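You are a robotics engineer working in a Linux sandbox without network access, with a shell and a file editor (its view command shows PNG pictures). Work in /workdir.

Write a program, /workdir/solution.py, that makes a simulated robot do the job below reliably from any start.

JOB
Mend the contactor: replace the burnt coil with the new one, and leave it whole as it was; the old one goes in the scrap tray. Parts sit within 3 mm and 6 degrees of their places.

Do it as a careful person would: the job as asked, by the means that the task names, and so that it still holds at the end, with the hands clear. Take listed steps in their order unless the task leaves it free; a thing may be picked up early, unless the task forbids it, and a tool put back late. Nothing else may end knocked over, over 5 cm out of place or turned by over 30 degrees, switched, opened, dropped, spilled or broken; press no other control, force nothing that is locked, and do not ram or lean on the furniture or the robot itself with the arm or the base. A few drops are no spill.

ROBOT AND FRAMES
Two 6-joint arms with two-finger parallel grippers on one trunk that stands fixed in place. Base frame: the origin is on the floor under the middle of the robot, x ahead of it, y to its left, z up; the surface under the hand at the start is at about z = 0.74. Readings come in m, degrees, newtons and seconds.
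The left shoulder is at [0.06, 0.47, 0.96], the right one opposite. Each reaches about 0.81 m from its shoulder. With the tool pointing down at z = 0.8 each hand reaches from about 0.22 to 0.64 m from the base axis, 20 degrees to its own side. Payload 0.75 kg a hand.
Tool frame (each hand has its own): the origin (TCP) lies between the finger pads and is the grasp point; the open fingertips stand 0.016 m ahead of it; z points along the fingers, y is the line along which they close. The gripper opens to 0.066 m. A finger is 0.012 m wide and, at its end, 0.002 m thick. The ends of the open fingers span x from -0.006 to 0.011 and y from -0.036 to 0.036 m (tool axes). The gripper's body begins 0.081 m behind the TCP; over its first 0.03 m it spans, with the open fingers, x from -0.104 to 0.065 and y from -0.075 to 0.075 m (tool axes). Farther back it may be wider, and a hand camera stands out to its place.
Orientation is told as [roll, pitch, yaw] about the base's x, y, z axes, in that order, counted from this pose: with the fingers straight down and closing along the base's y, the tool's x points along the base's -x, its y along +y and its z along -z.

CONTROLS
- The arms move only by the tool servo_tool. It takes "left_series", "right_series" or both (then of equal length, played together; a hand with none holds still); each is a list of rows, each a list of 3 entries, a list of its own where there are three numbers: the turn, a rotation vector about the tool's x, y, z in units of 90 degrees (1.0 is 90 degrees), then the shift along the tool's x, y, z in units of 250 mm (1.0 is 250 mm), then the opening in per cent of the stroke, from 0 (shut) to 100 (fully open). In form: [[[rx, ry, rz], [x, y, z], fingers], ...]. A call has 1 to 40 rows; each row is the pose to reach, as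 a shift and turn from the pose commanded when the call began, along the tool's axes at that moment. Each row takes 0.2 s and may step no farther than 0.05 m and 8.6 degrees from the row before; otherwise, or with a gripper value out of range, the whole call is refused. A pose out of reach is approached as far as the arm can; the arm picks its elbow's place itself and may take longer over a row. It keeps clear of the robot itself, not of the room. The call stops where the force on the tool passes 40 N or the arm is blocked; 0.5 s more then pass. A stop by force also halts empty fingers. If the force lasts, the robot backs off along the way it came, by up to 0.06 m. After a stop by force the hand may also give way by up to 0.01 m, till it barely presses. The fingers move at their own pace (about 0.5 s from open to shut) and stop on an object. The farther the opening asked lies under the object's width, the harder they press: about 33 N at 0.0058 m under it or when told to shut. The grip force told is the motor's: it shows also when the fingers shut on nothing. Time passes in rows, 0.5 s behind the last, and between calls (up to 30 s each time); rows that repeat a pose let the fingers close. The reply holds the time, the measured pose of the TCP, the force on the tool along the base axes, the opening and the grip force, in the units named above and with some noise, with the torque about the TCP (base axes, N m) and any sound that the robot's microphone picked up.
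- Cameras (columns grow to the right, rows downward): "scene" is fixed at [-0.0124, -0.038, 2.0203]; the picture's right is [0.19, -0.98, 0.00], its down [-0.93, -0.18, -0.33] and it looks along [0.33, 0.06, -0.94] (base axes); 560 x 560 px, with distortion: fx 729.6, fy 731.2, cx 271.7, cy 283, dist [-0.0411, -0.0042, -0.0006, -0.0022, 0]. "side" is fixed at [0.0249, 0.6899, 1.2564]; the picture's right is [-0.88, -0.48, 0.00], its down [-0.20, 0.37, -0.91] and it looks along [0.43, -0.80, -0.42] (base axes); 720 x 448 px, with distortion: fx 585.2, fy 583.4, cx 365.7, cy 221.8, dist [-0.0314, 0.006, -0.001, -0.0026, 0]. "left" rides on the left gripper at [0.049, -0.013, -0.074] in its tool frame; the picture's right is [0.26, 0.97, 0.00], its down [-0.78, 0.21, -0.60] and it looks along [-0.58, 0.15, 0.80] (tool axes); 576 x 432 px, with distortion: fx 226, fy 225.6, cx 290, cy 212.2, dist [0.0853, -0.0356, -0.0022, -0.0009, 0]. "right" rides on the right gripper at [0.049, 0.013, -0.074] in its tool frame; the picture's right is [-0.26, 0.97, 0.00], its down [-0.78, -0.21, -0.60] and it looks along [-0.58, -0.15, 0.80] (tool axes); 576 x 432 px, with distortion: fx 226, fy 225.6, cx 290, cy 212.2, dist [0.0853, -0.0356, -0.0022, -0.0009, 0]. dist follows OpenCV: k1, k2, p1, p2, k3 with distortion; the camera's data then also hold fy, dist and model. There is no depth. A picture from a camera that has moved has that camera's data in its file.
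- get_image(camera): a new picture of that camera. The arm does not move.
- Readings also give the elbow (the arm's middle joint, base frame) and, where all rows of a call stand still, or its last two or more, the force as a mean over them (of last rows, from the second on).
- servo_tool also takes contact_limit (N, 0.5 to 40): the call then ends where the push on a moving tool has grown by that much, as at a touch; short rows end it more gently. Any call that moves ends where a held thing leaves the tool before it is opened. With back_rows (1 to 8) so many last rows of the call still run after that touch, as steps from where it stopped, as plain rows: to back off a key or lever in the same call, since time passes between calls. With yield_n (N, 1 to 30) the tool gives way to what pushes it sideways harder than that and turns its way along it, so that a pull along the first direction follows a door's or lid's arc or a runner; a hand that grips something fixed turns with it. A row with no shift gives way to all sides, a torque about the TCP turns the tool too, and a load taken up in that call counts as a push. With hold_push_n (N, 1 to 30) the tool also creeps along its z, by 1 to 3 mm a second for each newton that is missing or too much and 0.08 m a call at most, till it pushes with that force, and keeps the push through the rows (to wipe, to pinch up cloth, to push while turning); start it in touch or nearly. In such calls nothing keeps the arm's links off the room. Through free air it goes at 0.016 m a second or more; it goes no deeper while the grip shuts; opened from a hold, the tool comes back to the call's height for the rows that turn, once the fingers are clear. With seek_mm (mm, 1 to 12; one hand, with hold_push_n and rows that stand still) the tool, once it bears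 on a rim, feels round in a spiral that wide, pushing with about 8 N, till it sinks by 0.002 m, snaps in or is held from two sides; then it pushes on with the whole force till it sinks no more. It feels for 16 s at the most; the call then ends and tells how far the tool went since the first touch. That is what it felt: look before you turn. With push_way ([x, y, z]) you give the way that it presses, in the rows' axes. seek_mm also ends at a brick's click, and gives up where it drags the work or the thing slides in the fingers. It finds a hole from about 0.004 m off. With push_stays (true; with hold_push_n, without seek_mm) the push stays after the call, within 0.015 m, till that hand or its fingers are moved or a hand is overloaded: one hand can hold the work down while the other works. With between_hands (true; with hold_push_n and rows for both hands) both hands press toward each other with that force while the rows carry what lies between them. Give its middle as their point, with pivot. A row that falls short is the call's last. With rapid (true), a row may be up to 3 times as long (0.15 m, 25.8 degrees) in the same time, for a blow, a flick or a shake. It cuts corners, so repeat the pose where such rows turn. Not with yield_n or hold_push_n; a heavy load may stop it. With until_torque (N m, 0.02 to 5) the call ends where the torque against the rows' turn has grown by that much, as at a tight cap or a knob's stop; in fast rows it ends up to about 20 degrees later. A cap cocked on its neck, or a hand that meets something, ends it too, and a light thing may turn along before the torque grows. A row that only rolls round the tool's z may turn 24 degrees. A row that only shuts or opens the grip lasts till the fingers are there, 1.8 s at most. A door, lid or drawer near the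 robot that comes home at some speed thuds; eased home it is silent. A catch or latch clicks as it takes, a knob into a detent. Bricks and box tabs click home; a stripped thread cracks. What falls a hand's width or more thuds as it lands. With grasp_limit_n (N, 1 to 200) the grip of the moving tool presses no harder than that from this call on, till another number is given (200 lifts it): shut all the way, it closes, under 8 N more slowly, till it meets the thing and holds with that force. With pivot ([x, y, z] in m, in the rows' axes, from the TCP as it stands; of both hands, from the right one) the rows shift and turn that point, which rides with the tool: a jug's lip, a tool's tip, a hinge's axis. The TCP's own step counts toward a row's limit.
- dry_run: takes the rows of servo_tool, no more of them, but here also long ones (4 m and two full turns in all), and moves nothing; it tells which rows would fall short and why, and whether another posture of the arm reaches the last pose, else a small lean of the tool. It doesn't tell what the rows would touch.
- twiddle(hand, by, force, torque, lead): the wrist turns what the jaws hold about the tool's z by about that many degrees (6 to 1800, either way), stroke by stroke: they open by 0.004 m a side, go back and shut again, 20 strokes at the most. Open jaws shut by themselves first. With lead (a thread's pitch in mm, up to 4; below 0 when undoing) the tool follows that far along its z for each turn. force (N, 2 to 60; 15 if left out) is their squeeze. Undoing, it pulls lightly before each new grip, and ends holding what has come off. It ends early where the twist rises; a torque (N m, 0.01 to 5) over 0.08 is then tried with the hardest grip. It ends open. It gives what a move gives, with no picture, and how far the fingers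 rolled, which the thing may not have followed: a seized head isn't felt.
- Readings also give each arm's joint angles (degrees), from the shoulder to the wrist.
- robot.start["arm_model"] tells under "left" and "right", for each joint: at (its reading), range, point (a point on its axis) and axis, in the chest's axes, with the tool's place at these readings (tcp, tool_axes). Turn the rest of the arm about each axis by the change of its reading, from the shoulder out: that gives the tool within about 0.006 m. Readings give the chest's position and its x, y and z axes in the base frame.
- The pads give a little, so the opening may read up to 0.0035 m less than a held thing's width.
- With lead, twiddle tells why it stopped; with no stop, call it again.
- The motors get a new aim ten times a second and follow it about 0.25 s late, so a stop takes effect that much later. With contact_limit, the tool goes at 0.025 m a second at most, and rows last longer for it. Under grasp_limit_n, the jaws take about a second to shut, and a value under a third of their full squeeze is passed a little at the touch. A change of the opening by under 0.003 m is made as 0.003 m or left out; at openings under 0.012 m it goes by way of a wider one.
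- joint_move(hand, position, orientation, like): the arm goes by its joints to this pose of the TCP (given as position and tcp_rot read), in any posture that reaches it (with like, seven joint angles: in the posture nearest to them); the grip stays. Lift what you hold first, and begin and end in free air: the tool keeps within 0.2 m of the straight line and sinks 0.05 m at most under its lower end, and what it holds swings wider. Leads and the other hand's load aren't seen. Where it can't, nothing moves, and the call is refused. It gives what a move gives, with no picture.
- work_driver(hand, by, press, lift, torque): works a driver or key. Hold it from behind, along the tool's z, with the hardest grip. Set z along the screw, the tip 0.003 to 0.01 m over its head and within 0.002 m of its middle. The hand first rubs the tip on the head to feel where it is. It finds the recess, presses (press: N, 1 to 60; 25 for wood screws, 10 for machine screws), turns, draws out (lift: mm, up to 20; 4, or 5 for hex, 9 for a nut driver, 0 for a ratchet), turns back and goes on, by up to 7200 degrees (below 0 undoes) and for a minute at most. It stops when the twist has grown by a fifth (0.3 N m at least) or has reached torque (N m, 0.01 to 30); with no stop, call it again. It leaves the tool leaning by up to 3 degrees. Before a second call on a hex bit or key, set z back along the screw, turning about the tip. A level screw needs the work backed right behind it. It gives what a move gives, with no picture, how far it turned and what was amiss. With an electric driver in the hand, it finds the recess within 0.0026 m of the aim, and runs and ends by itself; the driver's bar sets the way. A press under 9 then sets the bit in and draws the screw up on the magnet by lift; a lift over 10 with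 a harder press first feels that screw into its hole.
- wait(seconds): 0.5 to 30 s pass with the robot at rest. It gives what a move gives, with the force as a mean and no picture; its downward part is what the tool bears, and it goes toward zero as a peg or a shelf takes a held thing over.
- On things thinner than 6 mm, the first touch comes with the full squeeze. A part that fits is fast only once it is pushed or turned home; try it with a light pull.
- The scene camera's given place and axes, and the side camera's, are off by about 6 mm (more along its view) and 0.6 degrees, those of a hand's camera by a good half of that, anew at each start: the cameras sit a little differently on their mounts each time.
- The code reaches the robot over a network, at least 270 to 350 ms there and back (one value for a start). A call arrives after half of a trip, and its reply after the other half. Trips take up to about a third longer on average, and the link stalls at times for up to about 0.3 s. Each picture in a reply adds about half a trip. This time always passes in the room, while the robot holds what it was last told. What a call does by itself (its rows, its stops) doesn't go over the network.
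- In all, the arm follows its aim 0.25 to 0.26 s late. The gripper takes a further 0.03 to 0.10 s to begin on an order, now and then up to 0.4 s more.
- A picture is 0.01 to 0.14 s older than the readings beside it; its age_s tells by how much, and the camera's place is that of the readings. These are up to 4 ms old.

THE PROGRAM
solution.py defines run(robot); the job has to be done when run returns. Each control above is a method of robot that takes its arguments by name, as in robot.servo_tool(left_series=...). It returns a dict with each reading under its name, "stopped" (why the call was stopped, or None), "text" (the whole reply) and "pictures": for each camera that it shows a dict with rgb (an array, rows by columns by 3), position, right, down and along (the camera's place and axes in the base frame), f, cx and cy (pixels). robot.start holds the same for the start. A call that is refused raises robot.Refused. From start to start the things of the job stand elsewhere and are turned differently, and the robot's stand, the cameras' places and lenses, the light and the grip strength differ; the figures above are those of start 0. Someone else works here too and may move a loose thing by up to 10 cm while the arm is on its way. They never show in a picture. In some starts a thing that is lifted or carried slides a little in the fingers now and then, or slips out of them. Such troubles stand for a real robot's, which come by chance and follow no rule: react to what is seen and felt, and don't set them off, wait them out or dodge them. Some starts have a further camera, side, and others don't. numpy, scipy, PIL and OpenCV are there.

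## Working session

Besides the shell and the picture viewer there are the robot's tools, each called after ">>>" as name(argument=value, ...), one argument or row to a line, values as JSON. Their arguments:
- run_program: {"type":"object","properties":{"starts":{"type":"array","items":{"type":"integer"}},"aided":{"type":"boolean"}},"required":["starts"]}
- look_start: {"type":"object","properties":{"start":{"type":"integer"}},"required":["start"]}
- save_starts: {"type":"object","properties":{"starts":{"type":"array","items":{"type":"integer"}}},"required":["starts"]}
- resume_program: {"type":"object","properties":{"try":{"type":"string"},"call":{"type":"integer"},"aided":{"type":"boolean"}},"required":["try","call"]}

Start 0 reads:
time: 0.0
left_position: [0.3109, 0.1707, 1.1018]
left_tcp_rot: [0.6, 0.5, 0.0]
left_wrist_force: [-0.2, 0.0, 0.6]
left_moment: [-0.01, -0.05, -0.01]
left_grip_width: 0.066
left_gripper_force: 0.1
left_joint angles: [50.0, 7.4, 0.0, 72.7, 0.0, 100.7, 50.0]
left_elbow: [0.1229, 0.3949, 1.2498]
right_position: [0.3405, -0.0954, 0.9746]
right_tcp_rot: [-0.6, 0.4, 0.1]
right_wrist_force: [-0.4, -1.1, -0.9]
right_moment: [0.03, -0.02, -0.01]
right_grip_width: 0.066
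right_gripper_force: 0.2
right_joint angles: [53.2, 23.2, 0.0, 74.1, 0.0, 83.4, 53.0]
right_elbow: [0.1641, -0.3318, 1.2121]
chest position: [0.0, 0.0001, 0.9601]
chest axes: [[1.0, 0.0, 0.0], [0.0, 1.0, 0.0], [0.0, 0.0, 1.0]]
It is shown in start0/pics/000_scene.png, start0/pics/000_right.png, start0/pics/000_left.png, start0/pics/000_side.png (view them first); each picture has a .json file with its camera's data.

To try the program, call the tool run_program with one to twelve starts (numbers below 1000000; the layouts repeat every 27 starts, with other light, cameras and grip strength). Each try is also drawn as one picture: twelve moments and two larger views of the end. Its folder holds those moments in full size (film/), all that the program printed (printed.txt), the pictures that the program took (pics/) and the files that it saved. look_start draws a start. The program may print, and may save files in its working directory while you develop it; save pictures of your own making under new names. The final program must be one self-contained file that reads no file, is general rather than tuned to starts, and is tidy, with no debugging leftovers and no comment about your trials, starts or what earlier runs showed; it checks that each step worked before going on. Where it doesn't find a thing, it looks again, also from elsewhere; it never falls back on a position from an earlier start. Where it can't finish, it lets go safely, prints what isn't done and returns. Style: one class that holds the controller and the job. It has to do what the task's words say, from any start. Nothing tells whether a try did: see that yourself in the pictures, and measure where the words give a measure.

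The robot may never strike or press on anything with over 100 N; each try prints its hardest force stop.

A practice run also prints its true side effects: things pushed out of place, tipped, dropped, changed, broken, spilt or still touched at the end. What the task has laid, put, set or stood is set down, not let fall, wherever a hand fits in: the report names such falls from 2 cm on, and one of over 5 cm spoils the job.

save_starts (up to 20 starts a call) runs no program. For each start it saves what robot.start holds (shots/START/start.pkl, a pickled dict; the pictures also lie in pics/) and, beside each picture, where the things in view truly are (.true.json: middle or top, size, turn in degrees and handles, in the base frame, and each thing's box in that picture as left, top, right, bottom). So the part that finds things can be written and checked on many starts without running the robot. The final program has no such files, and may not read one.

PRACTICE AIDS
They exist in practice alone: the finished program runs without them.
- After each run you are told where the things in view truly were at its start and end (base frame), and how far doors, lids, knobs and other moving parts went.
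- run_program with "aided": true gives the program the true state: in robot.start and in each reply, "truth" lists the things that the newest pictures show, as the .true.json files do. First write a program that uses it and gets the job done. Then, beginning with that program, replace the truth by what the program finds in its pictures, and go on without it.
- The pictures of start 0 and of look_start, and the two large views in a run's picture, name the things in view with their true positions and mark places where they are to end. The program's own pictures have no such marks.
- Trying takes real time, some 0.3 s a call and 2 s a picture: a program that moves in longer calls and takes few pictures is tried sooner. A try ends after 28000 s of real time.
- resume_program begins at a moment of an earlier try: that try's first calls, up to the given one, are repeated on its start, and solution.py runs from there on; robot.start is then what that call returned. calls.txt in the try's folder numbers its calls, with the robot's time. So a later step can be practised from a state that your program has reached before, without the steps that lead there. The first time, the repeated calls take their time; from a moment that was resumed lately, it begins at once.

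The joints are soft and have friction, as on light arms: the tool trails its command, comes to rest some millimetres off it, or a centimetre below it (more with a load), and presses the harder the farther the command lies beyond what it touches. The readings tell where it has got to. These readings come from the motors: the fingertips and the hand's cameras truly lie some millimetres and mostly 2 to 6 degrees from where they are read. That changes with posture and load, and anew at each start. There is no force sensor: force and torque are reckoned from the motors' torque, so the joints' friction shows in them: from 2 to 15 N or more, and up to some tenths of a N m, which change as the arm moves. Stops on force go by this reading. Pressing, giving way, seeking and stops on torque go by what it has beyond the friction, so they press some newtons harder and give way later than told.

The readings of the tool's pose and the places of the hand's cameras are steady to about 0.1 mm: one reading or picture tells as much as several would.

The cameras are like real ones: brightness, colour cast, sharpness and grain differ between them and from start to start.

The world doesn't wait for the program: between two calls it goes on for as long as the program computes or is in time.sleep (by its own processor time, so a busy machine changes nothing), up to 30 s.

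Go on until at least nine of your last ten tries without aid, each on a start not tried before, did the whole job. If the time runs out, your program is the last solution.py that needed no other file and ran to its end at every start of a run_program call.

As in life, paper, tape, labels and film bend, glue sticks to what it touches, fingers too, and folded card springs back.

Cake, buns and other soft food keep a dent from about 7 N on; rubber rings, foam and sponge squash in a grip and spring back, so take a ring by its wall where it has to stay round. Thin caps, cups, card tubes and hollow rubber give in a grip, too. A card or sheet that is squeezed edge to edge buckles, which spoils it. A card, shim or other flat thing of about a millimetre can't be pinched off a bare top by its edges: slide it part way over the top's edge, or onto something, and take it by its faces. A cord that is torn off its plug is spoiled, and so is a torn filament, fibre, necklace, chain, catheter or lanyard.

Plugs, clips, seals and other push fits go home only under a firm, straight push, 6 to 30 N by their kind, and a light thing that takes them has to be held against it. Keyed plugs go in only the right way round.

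```bash
cd /workdir && ls -laR . | head -50 && nproc && free -g && python3 -c "import cv2, numpy, scipy; print(cv2.__version__, numpy.__version__, scipy.__version__)"
```

```text
.:
total 16
drwxr-xr-x  4 agent agent 4096 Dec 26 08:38 .
drwxr-xr-x 22 root  root  4096 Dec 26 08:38 ..
drwxr-xr-x  2 agent agent 4096 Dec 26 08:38 pics
drwxr-xr-x  3 agent agent 4096 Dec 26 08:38 start0

./pics:
total 8
drwxr-xr-x 2 agent agent 4096 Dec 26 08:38 .
drwxr-xr-x 4 agent agent 4096 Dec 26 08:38 ..

./start0:
total 12
drwxr-xr-x 3 agent agent 4096 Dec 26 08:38 .
drwxr-xr-x 4 agent agent 4096 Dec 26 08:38 ..
drwxr-xr-x 2 agent agent 4096 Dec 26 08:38 pics

./start0/pics:
total 1584
drwxr-xr-x 2 agent agent   4096 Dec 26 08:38 .
drwxr-xr-x 3 agent agent   4096 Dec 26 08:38 ..
-rw-r--r-- 1 agent agent    275 Jan  1  1970 000_left.json
-rw-r--r-- 1 agent agent 316014 Jan  1  1970 000_left.png
-rw-r--r-- 1 agent agent    280 Jan  1  1970 000_right.json
-rw-r--r-- 1 agent agent 396581 Jan  1  1970 000_right.png
-rw-r--r-- 1 agent agent    279 Jan  1  1970 000_scene.json
-rw-r--r-- 1 agent agent 457390 Jan  1  1970 000_scene.png
-rw-r--r-- 1 agent agent    277 Jan  1  1970 000_side.json
-rw-r--r-- 1 agent agent 420824 Jan  1  1970 000_side.png
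2
               total        used        free      shared  buff/cache   available
Mem:               3           0           3           0           0           3
Swap:              0           0           0
4.12.0 2.3.5 1.16.1
```

View /workdir/start0/pics/000_scene.png

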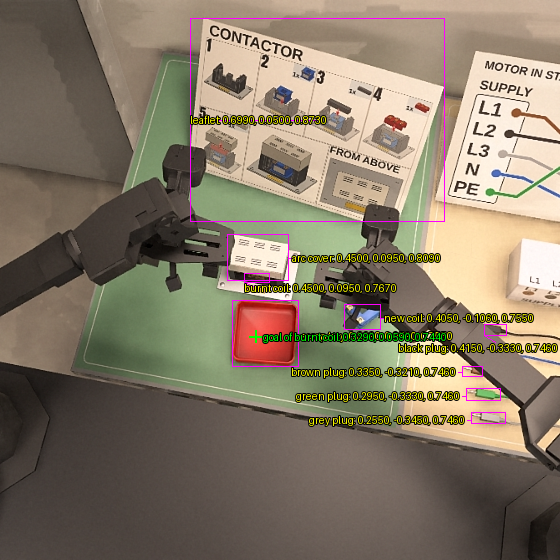

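View /workdir/start0/pics/000_right.png

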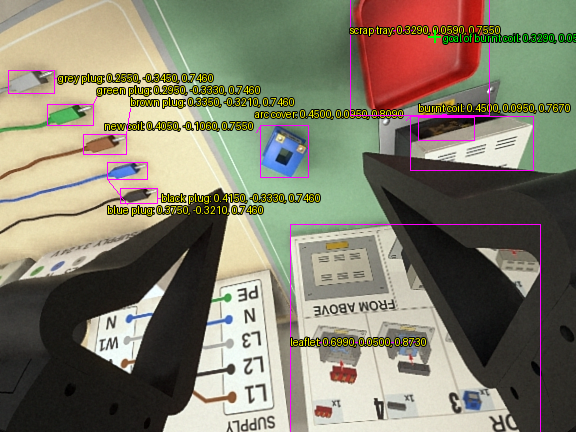

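View /workdir/start0/pics/000_left.png

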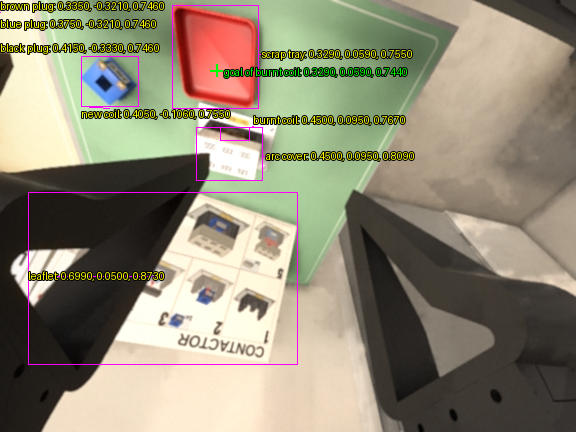

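View /workdir/start0/pics/000_side.png

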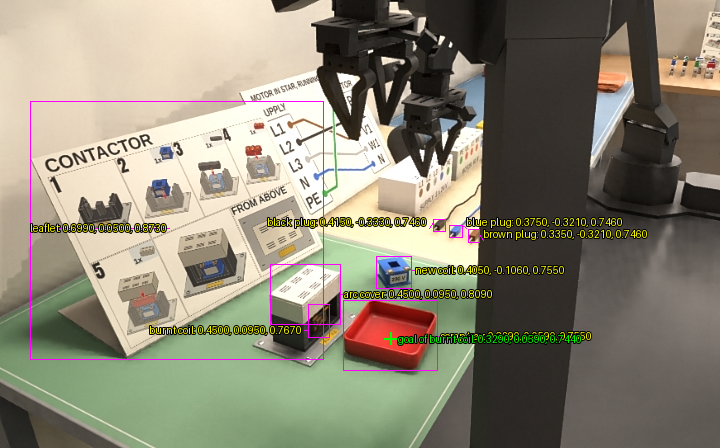

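>>> save_starts(
  starts=[0,1,2,3,4,5,6,7,8,9,10,11,12,13],
)

```text
shots/0: start.pkl, pics/000_scene.true.json, pics/000_right.true.json, pics/000_left.true.json, pics/000_side.true.json
shots/1: start.pkl, pics/000_scene.true.json, pics/000_right.true.json, pics/000_left.true.json, pics/000_side.true.json
shots/2: start.pkl, pics/000_scene.true.json, pics/000_right.true.json, pics/000_left.true.json, pics/000_side.true.json
shots/3: start.pkl, pics/000_scene.true.json, pics/000_right.true.json, pics/000_left.true.json, pics/000_side.true.json
shots/4: start.pkl, pics/000_scene.true.json, pics/000_right.true.json, pics/000_left.true.json, pics/000_side.true.json
shots/5: start.pkl, pics/000_scene.true.json, pics/000_right.true.json, pics/000_left.true.json, pics/000_side.true.json
shots/6: start.pkl, pics/000_scene.true.json, pics/000_right.true.json, pics/000_left.true.json, pics/000_side.true.json
shots/7: start.pkl, pics/000_scene.true.json, pics/000_right.true.json, pics/000_left.true.json, pics/000_side.true.json
shots/8: start.pkl, pics/000_scene.true.json, pics/000_right.true.json, pics/000_left.true.json, pics/000_side.true.json
shots/9: start.pkl, pics/000_scene.true.json, pics/000_right.true.json, pics/000_left.true.json, pics/000_side.true.json
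shots/10: start.pkl, pics/000_scene.true.json, pics/000_right.true.json, pics/000_left.true.json, pics/000_side.true.json
shots/11: start.pkl, pics/000_scene.true.json, pics/000_right.true.json, pics/000_left.true.json, pics/000_side.true.json
shots/12: start.pkl, pics/000_scene.true.json, pics/000_right.true.json, pics/000_left.true.json, pics/000_side.true.json
shots/13: start.pkl, pics/000_scene.true.json, pics/000_right.true.json, pics/000_left.true.json, pics/000_side.true.json
```

```bash
cd /workdir && cat start0/pics/*.json; echo; ls -R shots | head -40
```

```text
{"position": [0.2638, 0.1576, 1.1762], "right": [-0.2546, 0.967, 0.0101], "down": [0.7804, 0.1992, 0.5927], "along": [0.5711, 0.1587, -0.8054], "f": 226.0, "cx": 290.0, "cy": 212.2, "fy": 225.6, "dist": [0.0853, -0.0356, -0.0022, -0.0009, 0], "model": "radial", "age_s": 0.1}{"position": [0.2925, -0.0819, 1.0483], "right": [0.255, 0.9668, -0.0116], "down": [0.7794, -0.1984, 0.5942], "along": [0.5722, -0.1605, -0.8042], "f": 226.0, "cx": 290.0, "cy": 212.2, "fy": 225.6, "dist": [0.0853, -0.0356, -0.0022, -0.0009, 0], "model": "radial", "age_s": 0.071}{"position": [-0.0124, -0.038, 2.0203], "right": [0.1884, -0.9821, 0.0], "down": [-0.9255, -0.1775, -0.3346], "along": [0.3286, 0.063, -0.9424], "f": 729.6, "cx": 271.7, "cy": 283.0, "fy": 731.2, "dist": [-0.0411, -0.0042, -0.0006, -0.0022, 0], "model": "radial", "age_s": 0.081}{"position": [0.0249, 0.6899, 1.2564], "right": [-0.8791, -0.4766, 0.0], "down": [-0.2015, 0.3716, -0.9063], "along": [0.4319, -0.7967, -0.4227], "f": 585.2, "cx": 365.7, "cy": 221.8, "fy": 583.4, "dist": [-0.0314, 0.006, -0.001, -0.0026, 0], "model": "radial", "age_s": 0.074}
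shots:
0
1
10
11
12
13
2
3
4
5
6
7
8
9

shots/0:
pics
start.pkl

shots/0/pics:
000_left.json
000_left.png
000_left.true.json
000_right.json
000_right.png
000_right.true.json
000_scene.json
000_scene.png
000_scene.true.json
000_side.json
000_side.png
000_side.true.json

shots/1:
pics
start.pkl

shots/1/pics:
000_left.json
```

```bash
cd /workdir && cat shots/0/pics/000_scene.true.json; echo; cat shots/0/pics/000_side.true.json; echo; python3 -c "
import pickle, pprint
d=pickle.load(open('shots/0/start.pkl','rb'))
for k,v in d.items():
    if k=='pictures':
        for c,p in v.items():
            print(c,{a:(b.shape if a=='rgb' else b) for a,b in p.items()})
    else:
        print(k,':'); pprint.pprint(v,width=200)
"
```

```text
{"time_s": 0.0, "things": [{"name": "new coil", "centre": [0.405, -0.106, 0.755], "size": [0.046, 0.048, 0.03], "yaw": -133.0, "tilt": 0, "foot_top_z": [0.74, 0.77], "box": [344, 304, 380, 329]}, {"name": "arc cover", "centre": [0.45, 0.095, 0.809], "size": [0.1, 0.056, 0.033], "yaw": -90.0, "tilt": 0, "foot_top_z": [0.792, 0.825], "box": [227, 234, 288, 280]}, {"name": "burnt coil", "centre": [0.45, 0.095, 0.767], "size": [0.046, 0.048, 0.03], "yaw": -90.0, "tilt": 0, "foot_top_z": [0.752, 0.782], "box": [244, 273, 269, 282]}, {"name": "scrap tray", "top": [0.329, 0.059, 0.744], "size": [0.1, 0.1], "yaw": 97.0}, {"name": "scrap tray", "centre": [0.329, 0.059, 0.755], "size": [0.11, 0.11, 0.03], "yaw": 97.0, "tilt": 0, "foot_top_z": [0.74, 0.77], "box": [232, 300, 298, 366]}, {"name": "brown plug", "centre": [0.335, -0.321, 0.746], "size": [0.013, 0.013, 0.048], "yaw": -90.0, "tilt": 90, "foot_top_z": [0.74, 0.753], "box": [462, 366, 482, 376]}, {"name": "blue plug", "centre": [0.375, -0.321, 0.746], "size": [0.013, 0.013, 0.048], "yaw": -90.0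, "tilt": 90, "foot_top_z": [0.74, 0.753]}, {"name": "green plug", "centre": [0.295, -0.333, 0.746], "size": [0.013, 0.013, 0.048], "yaw": -90.0, "tilt": 90, "foot_top_z": [0.74, 0.753], "box": [466, 388, 500, 400]}, {"name": "black plug", "centre": [0.415, -0.333, 0.746], "size": [0.013, 0.013, 0.048], "yaw": -90.0, "tilt": 90, "foot_top_z": [0.74, 0.753], "box": [484, 324, 506, 335]}, {"name": "grey plug", "centre": [0.255, -0.345, 0.746], "size": [0.013, 0.013, 0.048], "yaw": -90.0, "tilt": 90, "foot_top_z": [0.74, 0.753], "box": [471, 412, 505, 423]}, {"name": "leaflet", "centre": [0.699, 0.05, 0.873], "size": [0.42, 0.193, 0.265], "yaw": -98.0, "tilt": 0, "foot_top_z": [0.74, 1.005], "box": [190, 18, 444, 221]}]}
{"time_s": 0.0, "things": [{"name": "new coil", "centre": [0.405, -0.106, 0.755], "size": [0.046, 0.048, 0.03], "yaw": -133.0, "tilt": 0, "foot_top_z": [0.74, 0.77], "box": [376, 256, 411, 288]}, {"name": "arc cover", "centre": [0.45, 0.095, 0.809], "size": [0.1, 0.056, 0.033], "yaw": -90.0, "tilt": 0, "foot_top_z": [0.792, 0.825], "box": [270, 264, 340, 324]}, {"name": "burnt coil", "centre": [0.45, 0.095, 0.767], "size": [0.046, 0.048, 0.03], "yaw": -90.0, "tilt": 0, "foot_top_z": [0.752, 0.782], "box": [308, 304, 329, 337]}, {"name": "scrap tray", "top": [0.329, 0.059, 0.744], "size": [0.1, 0.1], "yaw": 97.0}, {"name": "scrap tray", "centre": [0.329, 0.059, 0.755], "size": [0.11, 0.11, 0.03], "yaw": 97.0, "tilt": 0, "foot_top_z": [0.74, 0.77], "box": [343, 300, 437, 370]}, {"name": "brown plug", "centre": [0.335, -0.321, 0.746], "size": [0.013, 0.013, 0.048], "yaw": -90.0, "tilt": 90, "foot_top_z": [0.74, 0.753], "box": [468, 229, 479, 242]}, {"name": "blue plug", "centre": [0.375, -0.321, 0.746], "size": [0.013, 0.013, 0.048], "yaw": -90.0, "tilt": 90,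 "foot_top_z": [0.74, 0.753], "box": [449, 225, 462, 237]}, {"name": "green plug", "centre": [0.295, -0.333, 0.746], "size": [0.013, 0.013, 0.048], "yaw": -90.0, "tilt": 90, "foot_top_z": [0.74, 0.753]}, {"name": "black plug", "centre": [0.415, -0.333, 0.746], "size": [0.013, 0.013, 0.048], "yaw": -90.0, "tilt": 90, "foot_top_z": [0.74, 0.753], "box": [433, 219, 445, 231]}, {"name": "grey plug", "centre": [0.255, -0.345, 0.746], "size": [0.013, 0.013, 0.048], "yaw": -90.0, "tilt": 90, "foot_top_z": [0.74, 0.753]}, {"name": "leaflet", "centre": [0.699, 0.05, 0.873], "size": [0.42, 0.193, 0.265], "yaw": -98.0, "tilt": 0, "foot_top_z": [0.74, 1.005], "box": [30, 101, 323, 359]}]}
stopped :
None
text :
('time: 0.0\n'
 'left_position: [0.3109, 0.1707, 1.1018]\n'
 'left_tcp_rot: [0.6, 0.5, 0.0]\n'
 'left_wrist_force: [-0.2, 0.0, 0.6]\n'
 'left_moment: [-0.01, -0.05, -0.01]\n'
 'left_grip_width: 0.066\n'
 'left_gripper_force: 0.1\n'
 'left_joint angles: [50.0, 7.4, 0.0, 72.7, 0.0, 100.7, 50.0]\n'
 'left_elbow: [0.1229, 0.3949, 1.2498]\n'
 'right_position: [0.3405, -0.0954, 0.9746]\n'
 'right_tcp_rot: [-0.6, 0.4, 0.1]\n'
 'right_wrist_force: [-0.4, -1.1, -0.9]\n'
 'right_moment: [0.03, -0.02, -0.01]\n'
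 'right_grip_width: 0.066\n'
 'right_gripper_force: 0.2\n'
 'right_joint angles: [53.2, 23.2, 0.0, 74.1, 0.0, 83.4, 53.0]\n'
 'right_elbow: [0.1641, -0.3318, 1.2121]\n'
 'chest position: [0.0, 0.0001, 0.9601]\n'
 'chest axes: [[1.0, 0.0, 0.0], [0.0, 1.0, 0.0], [0.0, 0.0, 1.0]]')
time :
0.0
left_position :
[0.3109, 0.1707, 1.1018]
left_tcp_rot :
[0.6, 0.5, 0.0]
left_wrist_force :
[-0.2, 0.0, 0.6]
left_moment :
[-0.01, -0.05, -0.01]
left_grip_width :
0.066
left_gripper_force :
0.1
left_joint angles :
[50.0, 7.4, 0.0, 72.7, 0.0, 100.7, 50.0]
left_elbow :
[0.1229, 0.3949, 1.2498]
right_position :
[0.3405, -0.0954, 0.9746]
right_tcp_rot :
[-0.6, 0.4, 0.1]
right_wrist_force :
[-0.4, -1.1, -0.9]
right_moment :
[0.03, -0.02, -0.01]
right_grip_width :
0.066
right_gripper_force :
0.2
right_joint angles :
[53.2, 23.2, 0.0, 74.1, 0.0, 83.4, 53.0]
right_elbow :
[0.1641, -0.3318, 1.2121]
chest position :
[0.0, 0.0001, 0.9601]
chest axes :
[[1.0, 0.0, 0.0], [0.0, 1.0, 0.0], [0.0, 0.0, 1.0]]
scene {'position': array([-0.0124, -0.038 ,  2.0203]), 'right': array([ 0.1884, -0.9821,  0.    ]), 'down': array([-0.9255, -0.1775, -0.3346]), 'along': array([ 0.3286,  0.063 , -0.9424]), 'f': 729.6, 'cx': 271.7, 'cy': 283.0, 'fy': 731.2, 'dist': array([-0.0411, -0.0042, -0.0006, -0.0022,  0.    ]), 'model': 'radial', 'age_s': 0.081, 'rgb': (560, 560, 3)}
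right {'position': array([ 0.2925, -0.0819,  1.0483]), 'right': array([ 0.255 ,  0.9668, -0.0116]), 'down': array([ 0.7794, -0.1984,  0.5942]), 'along': array([ 0.5722, -0.1605, -0.8042]), 'f': 226.0, 'cx': 290.0, 'cy': 212.2, 'fy': 225.6, 'dist': array([ 0.0853, -0.0356, -0.0022, -0.0009,  0.    ]), 'model': 'radial', 'age_s': 0.071, 'rgb': (432, 576, 3)}
left {'position': array([0.2638, 0.1576, 1.1762]), 'right': array([-0.2546,  0.967 ,  0.0101]), 'down': array([0.7804, 0.1992, 0.5927]), 'along': array([ 0.5711,  0.1587, -0.8054]), 'f': 226.0, 'cx': 290.0, 'cy': 212.2, 'fy': 225.6, 'dist': array([ 0.0853, -0.0356, -0.0022, -0.0009,  0.    ]), 'model': 'radial', 'age_s': 0.1, 'rgb': (432, 576, 3)}
side {'position': array([0.0249, 0.6899, 1.2564]), 'right': array([-0.8791, -0.4766,  0.    ]), 'down': array([-0.2015,  0.3716, -0.9063]), 'along': array([ 0.4319, -0.7967, -0.4227]), 'f': 585.2, 'cx': 365.7, 'cy': 221.8, 'fy': 583.4, 'dist': array([-0.0314,  0.006 , -0.001 , -0.0026,  0.    ]), 'model': 'radial', 'age_s': 0.074, 'rgb': (448, 720, 3)}
arm_model :
{'left': {'at': [50.04, 7.4, 0.0, 72.69, 0.03, 100.67, 49.97],
          'axis': [[0.0, 0.0, -1.0], [0.7665, 0.6422, 0.0], [0.0, 0.0, 0.0], [0.7665, 0.6422, 0.0], [-0.6327, 0.7551, -0.172], [0.7666, 0.6422, -0.0005], [0.009, -0.0099, 0.9999]],
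          'point': [[0.06, 0.47, -0.048], [0.06, 0.47, 0.0], [0.06, 0.47, 0.0], [0.1227, 0.3951, 0.2898], [0.2493, 0.2441, 0.3242], [0.3125, 0.1686, 0.3414], [0.3116, 0.1696, 0.2367]],
          'range': [[-175.0, 175.0], [-104.0, 70.0], [0.0, 0.0], [2.0, 178.0], [-175.0, 175.0], [-105.0, 126.0], [-175.0, 175.0]],
          'slides': [False, False, False, False, False, False, False],
          'tcp': [0.3108, 0.1706, 0.1417],
          'tool_axes': [[-1.0, 0.0004, 0.0082], [0.0005, 1.0, 0.0099], [-0.0082, 0.0099, -0.9999]]},
 'right': {'at': [53.17, 23.19, 0.0, 74.1, 0.03, 83.42, 53.01],
           'axis': [[0.0, 0.0, 1.0], [-0.8005, 0.5994, 0.0], [0.0, 0.0, 0.0], [-0.8005, 0.5994, 0.0], [0.5945, 0.794, -0.127], [-0.8004, 0.5994, 0.0004], [-0.0078, -0.0097, -0.9999]],
           'point': [[0.06, -0.47, -0.0481], [0.06, -0.47, 0.0], [0.06, -0.47, 0.0], [0.1636, -0.3316, 0.2523], [0.2825, -0.1728, 0.2269], [0.342, -0.0934, 0.2142], [0.3412, -0.0944, 0.1094]],
           'range': [[-175.0, 175.0], [-104.0, 70.0], [0.0, 0.0], [2.0, 178.0], [-175.0, 175.0], [-105.0, 126.0], [-175.0, 175.0]],
           'slides': [False, False, False, False, False, False, False],
           'tcp': [0.3405, -0.0954, 0.0145],
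           'tool_axes': [[-1.0, -0.0019, 0.007], [-0.002, 1.0, -0.0097], [-0.007, -0.0097, -0.9999]]}}
```

>>> save_starts(
  starts=[14,15,16,17,18,19,20,21,22,23,24,25,26],
)

```text
shots/14: start.pkl, pics/000_scene.true.json, pics/000_right.true.json, pics/000_left.true.json, pics/000_side.true.json
shots/15: start.pkl, pics/000_scene.true.json, pics/000_right.true.json, pics/000_left.true.json, pics/000_side.true.json
shots/16: start.pkl, pics/000_scene.true.json, pics/000_right.true.json, pics/000_left.true.json, pics/000_side.true.json
shots/17: start.pkl, pics/000_scene.true.json, pics/000_right.true.json, pics/000_left.true.json, pics/000_side.true.json
shots/18: start.pkl, pics/000_scene.true.json, pics/000_right.true.json, pics/000_left.true.json, pics/000_side.true.json
shots/19: start.pkl, pics/000_scene.true.json, pics/000_right.true.json, pics/000_left.true.json, pics/000_side.true.json
shots/20: start.pkl, pics/000_scene.true.json, pics/000_right.true.json, pics/000_left.true.json, pics/000_side.true.json
shots/21: start.pkl, pics/000_scene.true.json, pics/000_right.true.json, pics/000_left.true.json, pics/000_side.true.json
shots/22: start.pkl, pics/000_scene.true.json, pics/000_right.true.json, pics/000_left.true.json, pics/000_side.true.json
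shots/23: start.pkl, pics/000_scene.true.json, pics/000_right.true.json, pics/000_left.true.json, pics/000_side.true.json
shots/24: start.pkl, pics/000_scene.true.json, pics/000_right.true.json, pics/000_left.true.json, pics/000_side.true.json
shots/25: start.pkl, pics/000_scene.true.json, pics/000_right.true.json, pics/000_left.true.json, pics/000_side.true.json
shots/26: start.pkl, pics/000_scene.true.json, pics/000_right.true.json, pics/000_left.true.json, pics/000_side.true.json
```

```bash
cd /workdir && python3 -c "
import json,glob,pickle
for s in range(27):
    th={}
    for f in glob.glob(f'shots/{s}/pics/*.true.json'):
        for t in json.load(open(f))['things']:
            if 'centre' in t: th[t['name']]=t
    d=pickle.load(open(f'shots/{s}/start.pkl','rb'))
    print(s, list(d['pictures'].keys()), d['left_position'], d['right_position'])
    for n,t in th.items():
        if 'plug' in n: continue
        print('    ',n,t['centre'],t['size'],t['yaw'],t['tilt'])
"
python3 -c "
import cv2,numpy as np
ims=[cv2.imread(f'/workdir/shots/{s}/pics/000_scene.png') for s in range(27)]
for k in range(3):
    g=np.vstack([np.hstack(ims[k*9+r*3:k*9+r*3+3]) for r in range(3)])
    cv2.imwrite(f'/workdir/pics/scenes{k}.png',g)
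"
```

```text
0 ['scene', 'right', 'left', 'side'] [0.3109, 0.1707, 1.1018] [0.3405, -0.0954, 0.9746]
     new coil [0.405, -0.106, 0.755] [0.046, 0.048, 0.03] -133.0 0
     arc cover [0.45, 0.095, 0.809] [0.1, 0.056, 0.033] -90.0 0
     burnt coil [0.45, 0.095, 0.767] [0.046, 0.048, 0.03] -90.0 0
     scrap tray [0.329, 0.059, 0.755] [0.11, 0.11, 0.03] 97.0 0
     leaflet [0.699, 0.05, 0.873] [0.42, 0.193, 0.265] -98.0 0
1 ['scene', 'right', 'left', 'side'] [0.2971, 0.1937, 1.0891] [0.3485, -0.0595, 0.9964]
     new coil [0.4, -0.048, 0.755] [0.046, 0.048, 0.03] 18.0 0
     arc cover [0.5, 0.195, 0.809] [0.1, 0.056, 0.033] -90.0 0
     burnt coil [0.5, 0.195, 0.767] [0.046, 0.048, 0.03] -90.0 0
     scrap tray [0.505, -0.02, 0.755] [0.11, 0.11, 0.03] -90.0 0
2 ['scene', 'right', 'left', 'side'] [0.3128, 0.1671, 1.1012] [0.3382, -0.1052, 1.0496]
     new coil [0.34, 0.041, 0.755] [0.046, 0.048, 0.03] -177.0 0
     arc cover [0.45, 0.095, 0.809] [0.1, 0.056, 0.033] -90.0 0
     burnt coil [0.45, 0.095, 0.767] [0.046, 0.048, 0.03] -90.0 0
     scrap tray [0.412, -0.08, 0.755] [0.11, 0.11, 0.03] -176.0 0
     leaflet [0.636, 0.079, 0.873] [0.42, 0.193, 0.265] -82.0 0
3 ['scene', 'right', 'left', 'side'] [0.2735, 0.0974, 1.0641] [0.3353, -0.25, 1.0189]
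     new coil [0.299, -0.109, 0.755] [0.046, 0.048, 0.03] -146.0 0
     arc cover [0.35, -0.005, 0.809] [0.1, 0.056, 0.033] -90.0 0
     burnt coil [0.35, -0.005, 0.767] [0.046, 0.048, 0.03] -90.0 0
     scrap tray [0.355, -0.22, 0.755] [0.11, 0.11, 0.03] -90.0 0
     leaflet [0.572, -0.047, 0.873] [0.42, 0.193, 0.265] -79.0 0
     wiring chart [0.649, -0.52, 0.873] [0.42, 0.193, 0.265] -90.0 0
4 ['scene', 'right', 'left', 'side'] [0.4038, 0.244, 1.0094] [0.3424, -0.0879, 0.9736]
     new coil [0.329, 0.031, 0.755] [0.046, 0.048, 0.03] 119.0 0
     arc cover [0.45, 0.095, 0.809] [0.1, 0.056, 0.033] -90.0 0
     burnt coil [0.45, 0.095, 0.767] [0.046, 0.048, 0.03] -90.0 0
     scrap tray [0.455, -0.12, 0.755] [0.11, 0.11, 0.03] -90.0 0
     leaflet [0.654, 0.085, 0.873] [0.42, 0.193, 0.265] -92.0 0
5 ['scene', 'right', 'left', 'side'] [0.3225, 0.1464, 1.0454] [0.2724, -0.0999, 1.0675]
     new coil [0.353, 0.118, 0.755] [0.046, 0.048, 0.03] -172.0 0
     arc cover [0.45, 0.045, 0.809] [0.1, 0.056, 0.033] -90.0 0
     burnt coil [0.45, 0.045, 0.767] [0.046, 0.048, 0.03] -90.0 0
     scrap tray [0.455, -0.17, 0.755] [0.11, 0.11, 0.03] -90.0 0
6 ['scene', 'right', 'left', 'side'] [0.319, 0.1539, 1.0651] [0.3261, -0.1382, 1.0469]
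     new coil [0.476, 0.073, 0.755] [0.046, 0.048, 0.03] 66.0 0
     arc cover [0.35, 0.045, 0.809] [0.1, 0.056, 0.033] -90.0 0
     burnt coil [0.35, 0.045, 0.767] [0.046, 0.048, 0.03] -90.0 0
     scrap tray [0.355, -0.17, 0.755] [0.11, 0.11, 0.03] -90.0 0
     leaflet [0.63, -0.017, 0.873] [0.42, 0.193, 0.265] -92.0 0
7 ['scene', 'right', 'left', 'side'] [0.4386, 0.3689, 1.0592] [0.3483, -0.0621, 1.015]
     new coil [0.491, 0.188, 0.755] [0.046, 0.048, 0.03] 89.0 0
     arc cover [0.4, 0.145, 0.809] [0.1, 0.056, 0.033] -90.0 0
     burnt coil [0.4, 0.145, 0.767] [0.046, 0.048, 0.03] -90.0 0
     scrap tray [0.405, -0.07, 0.755] [0.11, 0.11, 0.03] -90.0 0
     leaflet [0.676, 0.122, 0.873] [0.42, 0.193, 0.265] -103.0 0
8 ['scene', 'right', 'left', 'side'] [0.3288, 0.1326, 1.0279] [0.3368, -0.1082, 0.9958]
     new coil [0.314, -0.069, 0.755] [0.046, 0.048, 0.03] 100.0 0
     arc cover [0.4, 0.045, 0.809] [0.1, 0.056, 0.033] -90.0 0
     burnt coil [0.4, 0.045, 0.767] [0.046, 0.048, 0.03] -90.0 0
     scrap tray [0.405, -0.17, 0.755] [0.11, 0.11, 0.03] -90.0 0
     leaflet [0.717, 0.089, 0.873] [0.42, 0.193, 0.265] -89.0 0
9 ['scene', 'right', 'left', 'side'] [0.355, 0.2219, 1.0487] [0.3373, -0.1087, 1.0174]
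     new coil [0.291, -0.033, 0.755] [0.046, 0.048, 0.03] -134.0 0
     arc cover [0.45, 0.095, 0.809] [0.1, 0.056, 0.033] -90.0 0
     burnt coil [0.45, 0.095, 0.767] [0.046, 0.048, 0.03] -90.0 0
     scrap tray [0.319, -0.144, 0.755] [0.11, 0.11, 0.03] -1.0 0
     leaflet [0.643, 0.019, 0.873] [0.42, 0.193, 0.265] -90.0 0
10 ['scene', 'right', 'left', 'side'] [0.415, 0.3655, 1.0829] [0.3492, -0.0555, 0.9742]
     new coil [0.329, 0.025, 0.755] [0.046, 0.048, 0.03] 70.0 0
     arc cover [0.5, 0.145, 0.809] [0.1, 0.056, 0.033] -90.0 0
     burnt coil [0.5, 0.145, 0.767] [0.046, 0.048, 0.03] -90.0 0
     scrap tray [0.487, 0.009, 0.755] [0.11, 0.11, 0.03] -84.0 0
11 ['scene', 'right', 'left', 'side'] [0.3913, 0.2244, 0.9999] [0.3391, -0.1013, 1.0476]
     new coil [0.322, -0.048, 0.755] [0.046, 0.048, 0.03] 125.0 0
     arc cover [0.5, 0.095, 0.809] [0.1, 0.056, 0.033] -90.0 0
     burnt coil [0.5, 0.095, 0.767] [0.046, 0.048, 0.03] -90.0 0
     scrap tray [0.493, -0.067, 0.755] [0.11, 0.11, 0.03] -106.0 0
     leaflet [0.775, 0.054, 0.873] [0.42, 0.193, 0.265] -89.0 0
12 ['scene', 'right', 'left', 'side'] [0.4223, 0.4101, 0.9959] [0.3538, 0.009, 0.9721]
     new coil [0.332, -0.021, 0.755] [0.046, 0.048, 0.03] 150.0 0
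     arc cover [0.45, 0.195, 0.809] [0.1, 0.056, 0.033] -90.0 0
     burnt coil [0.45, 0.195, 0.767] [0.046, 0.048, 0.03] -90.0 0
     scrap tray [0.325, 0.156, 0.755] [0.11, 0.11, 0.03] 11.0 0
     leaflet [0.632, 0.168, 0.873] [0.42, 0.193, 0.265] -85.0 0
13 ['scene', 'right', 'left', 'side'] [0.4213, 0.3049, 1.0605] [0.3535, -0.0144, 0.9723]
     new coil [0.414, 0.008, 0.755] [0.046, 0.048, 0.03] 75.0 0
     arc cover [0.55, 0.195, 0.809] [0.1, 0.056, 0.033] -90.0 0
     burnt coil [0.55, 0.195, 0.767] [0.046, 0.048, 0.03] -90.0 0
     scrap tray [0.542, 0.047, 0.755] [0.11, 0.11, 0.03] 68.0 0
14 ['scene', 'right', 'left', 'side'] [0.307, 0.1778, 1.0829] [0.3489, -0.0577, 0.9729]
     new coil [0.324, -0.018, 0.755] [0.046, 0.048, 0.03] 28.0 0
     arc cover [0.45, 0.145, 0.809] [0.1, 0.056, 0.033] -90.0 0
     burnt coil [0.45, 0.145, 0.767] [0.046, 0.048, 0.03] -90.0 0
     scrap tray [0.455, -0.07, 0.755] [0.11, 0.11, 0.03] -90.0 0
     leaflet [0.684, 0.131, 0.873] [0.42, 0.193, 0.265] -95.0 0
15 ['scene', 'right', 'left', 'side'] [0.3272, 0.1347, 1.0444] [0.3295, -0.1305, 1.0483]
     new coil [0.357, -0.118, 0.755] [0.046, 0.048, 0.03] 119.0 0
     arc cover [0.45, 0.045, 0.809] [0.1, 0.056, 0.033] -90.0 0
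     burnt coil [0.45, 0.045, 0.767] [0.046, 0.048, 0.03] -90.0 0
     scrap tray [0.331, 0.011, 0.755] [0.11, 0.11, 0.03] 87.0 0
16 ['scene', 'right', 'left', 'side'] [0.3377, 0.1054, 0.9746] [0.3073, -0.1764, 1.0765]
     new coil [0.314, -0.221, 0.755] [0.046, 0.048, 0.03] 91.0 0
     arc cover [0.4, 0.045, 0.809] [0.1, 0.056, 0.033] -90.0 0
     burnt coil [0.4, 0.045, 0.767] [0.046, 0.048, 0.03] -90.0 0
     scrap tray [0.373, -0.114, 0.755] [0.11, 0.11, 0.03] -84.0 0
     leaflet [0.672, 0.016, 0.873] [0.42, 0.193, 0.265] -89.0 0
17 ['scene', 'right', 'left', 'side'] [0.3327, 0.3418, 1.0251] [0.3534, 0.0017, 0.9725]
     new coil [0.333, 0.179, 0.755] [0.046, 0.048, 0.03] -134.0 0
     arc cover [0.45, 0.195, 0.809] [0.1, 0.056, 0.033] -90.0 0
     burnt coil [0.45, 0.195, 0.767] [0.046, 0.048, 0.03] -90.0 0
     scrap tray [0.343, -0.031, 0.755] [0.11, 0.11, 0.03] 131.0 0
     leaflet [0.65, 0.141, 0.873] [0.42, 0.193, 0.265] -80.0 0
18 ['scene', 'right', 'left', 'side'] [0.4398, 0.3314, 1.0373] [0.3489, -0.0571, 0.9729]
     new coil [0.321, 0.001, 0.755] [0.046, 0.048, 0.03] -28.0 0
     arc cover [0.5, 0.145, 0.809] [0.1, 0.056, 0.033] -90.0 0
     burnt coil [0.5, 0.145, 0.767] [0.046, 0.048, 0.03] -90.0 0
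     scrap tray [0.505, -0.07, 0.755] [0.11, 0.11, 0.03] -90.0 0
     leaflet [0.737, 0.201, 0.873] [0.42, 0.193, 0.265] -87.0 0
19 ['scene', 'right', 'left', 'side'] [0.3265, 0.1377, 1.0109] [0.3375, -0.1059, 0.9746]
     new coil [0.475, 0.024, 0.755] [0.046, 0.048, 0.03] -57.0 0
     arc cover [0.35, 0.045, 0.809] [0.1, 0.056, 0.033] -90.0 0
     burnt coil [0.35, 0.045, 0.767] [0.046, 0.048, 0.03] -90.0 0
     scrap tray [0.357, -0.1, 0.755] [0.11, 0.11, 0.03] 73.0 0
     leaflet [0.661, 0.042, 0.873] [0.42, 0.193, 0.265] -95.0 0
20 ['scene', 'right', 'left', 'side'] [0.3385, 0.1037, 0.9737] [0.3315, -0.1249, 1.0387]
     new coil [0.286, -0.177, 0.755] [0.046, 0.048, 0.03] 87.0 0
     arc cover [0.45, 0.045, 0.809] [0.1, 0.056, 0.033] -90.0 0
     burnt coil [0.45, 0.045, 0.767] [0.046, 0.048, 0.03] -90.0 0
     scrap tray [0.455, -0.17, 0.755] [0.11, 0.11, 0.03] -90.0 0
     leaflet [0.714, 0.009, 0.873] [0.42, 0.193, 0.265] -98.0 0
21 ['scene', 'right', 'left', 'side'] [0.3137, 0.165, 1.0516] [0.2611, -0.1265, 1.0756]
     new coil [0.34, -0.053, 0.755] [0.046, 0.048, 0.03] 102.0 0
     arc cover [0.45, 0.045, 0.809] [0.1, 0.056, 0.033] -90.0 0
     burnt coil [0.45, 0.045, 0.767] [0.046, 0.048, 0.03] -90.0 0
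     scrap tray [0.455, -0.17, 0.755] [0.11, 0.11, 0.03] -90.0 0
     leaflet [0.652, 0.026, 0.873] [0.42, 0.193, 0.265] -93.0 0
22 ['scene', 'right', 'left', 'side'] [0.3134, 0.1662, 1.0911] [0.3247, -0.1401, 1.0561]
     new coil [0.557, -0.105, 0.755] [0.046, 0.048, 0.03] -175.0 0
     arc cover [0.4, 0.045, 0.809] [0.1, 0.056, 0.033] -90.0 0
     burnt coil [0.4, 0.045, 0.767] [0.046, 0.048, 0.03] -90.0 0
     scrap tray [0.374, -0.089, 0.755] [0.11, 0.11, 0.03] -89.0 0
23 ['scene', 'right', 'left', 'side'] [0.3282, 0.2597, 1.0824] [0.3502, -0.0478, 0.9733]
     new coil [0.315, 0.1, 0.755] [0.046, 0.048, 0.03] 16.0 0
     arc cover [0.45, 0.145, 0.809] [0.1, 0.056, 0.033] -90.0 0
     burnt coil [0.45, 0.145, 0.767] [0.046, 0.048, 0.03] -90.0 0
     scrap tray [0.455, -0.07, 0.755] [0.11, 0.11, 0.03] -90.0 0
     leaflet [0.671, 0.192, 0.873] [0.42, 0.193, 0.265] -92.0 0
24 ['scene', 'right', 'left', 'side'] [0.3192, 0.152, 1.0179] [0.3474, -0.0659, 1.0046]
     new coil [0.368, 0.007, 0.755] [0.046, 0.048, 0.03] -56.0 0
     arc cover [0.5, 0.095, 0.809] [0.1, 0.056, 0.033] -90.0 0
     burnt coil [0.5, 0.095, 0.767] [0.046, 0.048, 0.03] -90.0 0
     scrap tray [0.501, -0.059, 0.755] [0.11, 0.11, 0.03] -38.0 0
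25 ['scene', 'right', 'left', 'side'] [0.3523, 0.2255, 1.0327] [0.3403, -0.098, 0.9998]
     new coil [0.528, -0.039, 0.755] [0.046, 0.048, 0.03] 29.0 0
     arc cover [0.5, 0.145, 0.809] [0.1, 0.056, 0.033] -90.0 0
     burnt coil [0.5, 0.145, 0.767] [0.046, 0.048, 0.03] -90.0 0
     scrap tray [0.356, -0.087, 0.755] [0.11, 0.11, 0.03] -142.0 0
     leaflet [0.708, 0.123, 0.873] [0.42, 0.193, 0.265] -99.0 0
26 ['scene', 'right', 'left', 'side'] [0.3776, 0.1799, 0.9992] [0.3344, -0.1166, 1.0269]
     new coil [0.316, -0.001, 0.755] [0.046, 0.048, 0.03] -69.0 0
     arc cover [0.45, 0.095, 0.809] [0.1, 0.056, 0.033] -90.0 0
     burnt coil [0.45, 0.095, 0.767] [0.046, 0.048, 0.03] -90.0 0
     scrap tray [0.455, -0.12, 0.755] [0.11, 0.11, 0.03] -90.0 0
     leaflet [0.689, 0.028, 0.873] [0.42, 0.193, 0.265] -90.0 0
```

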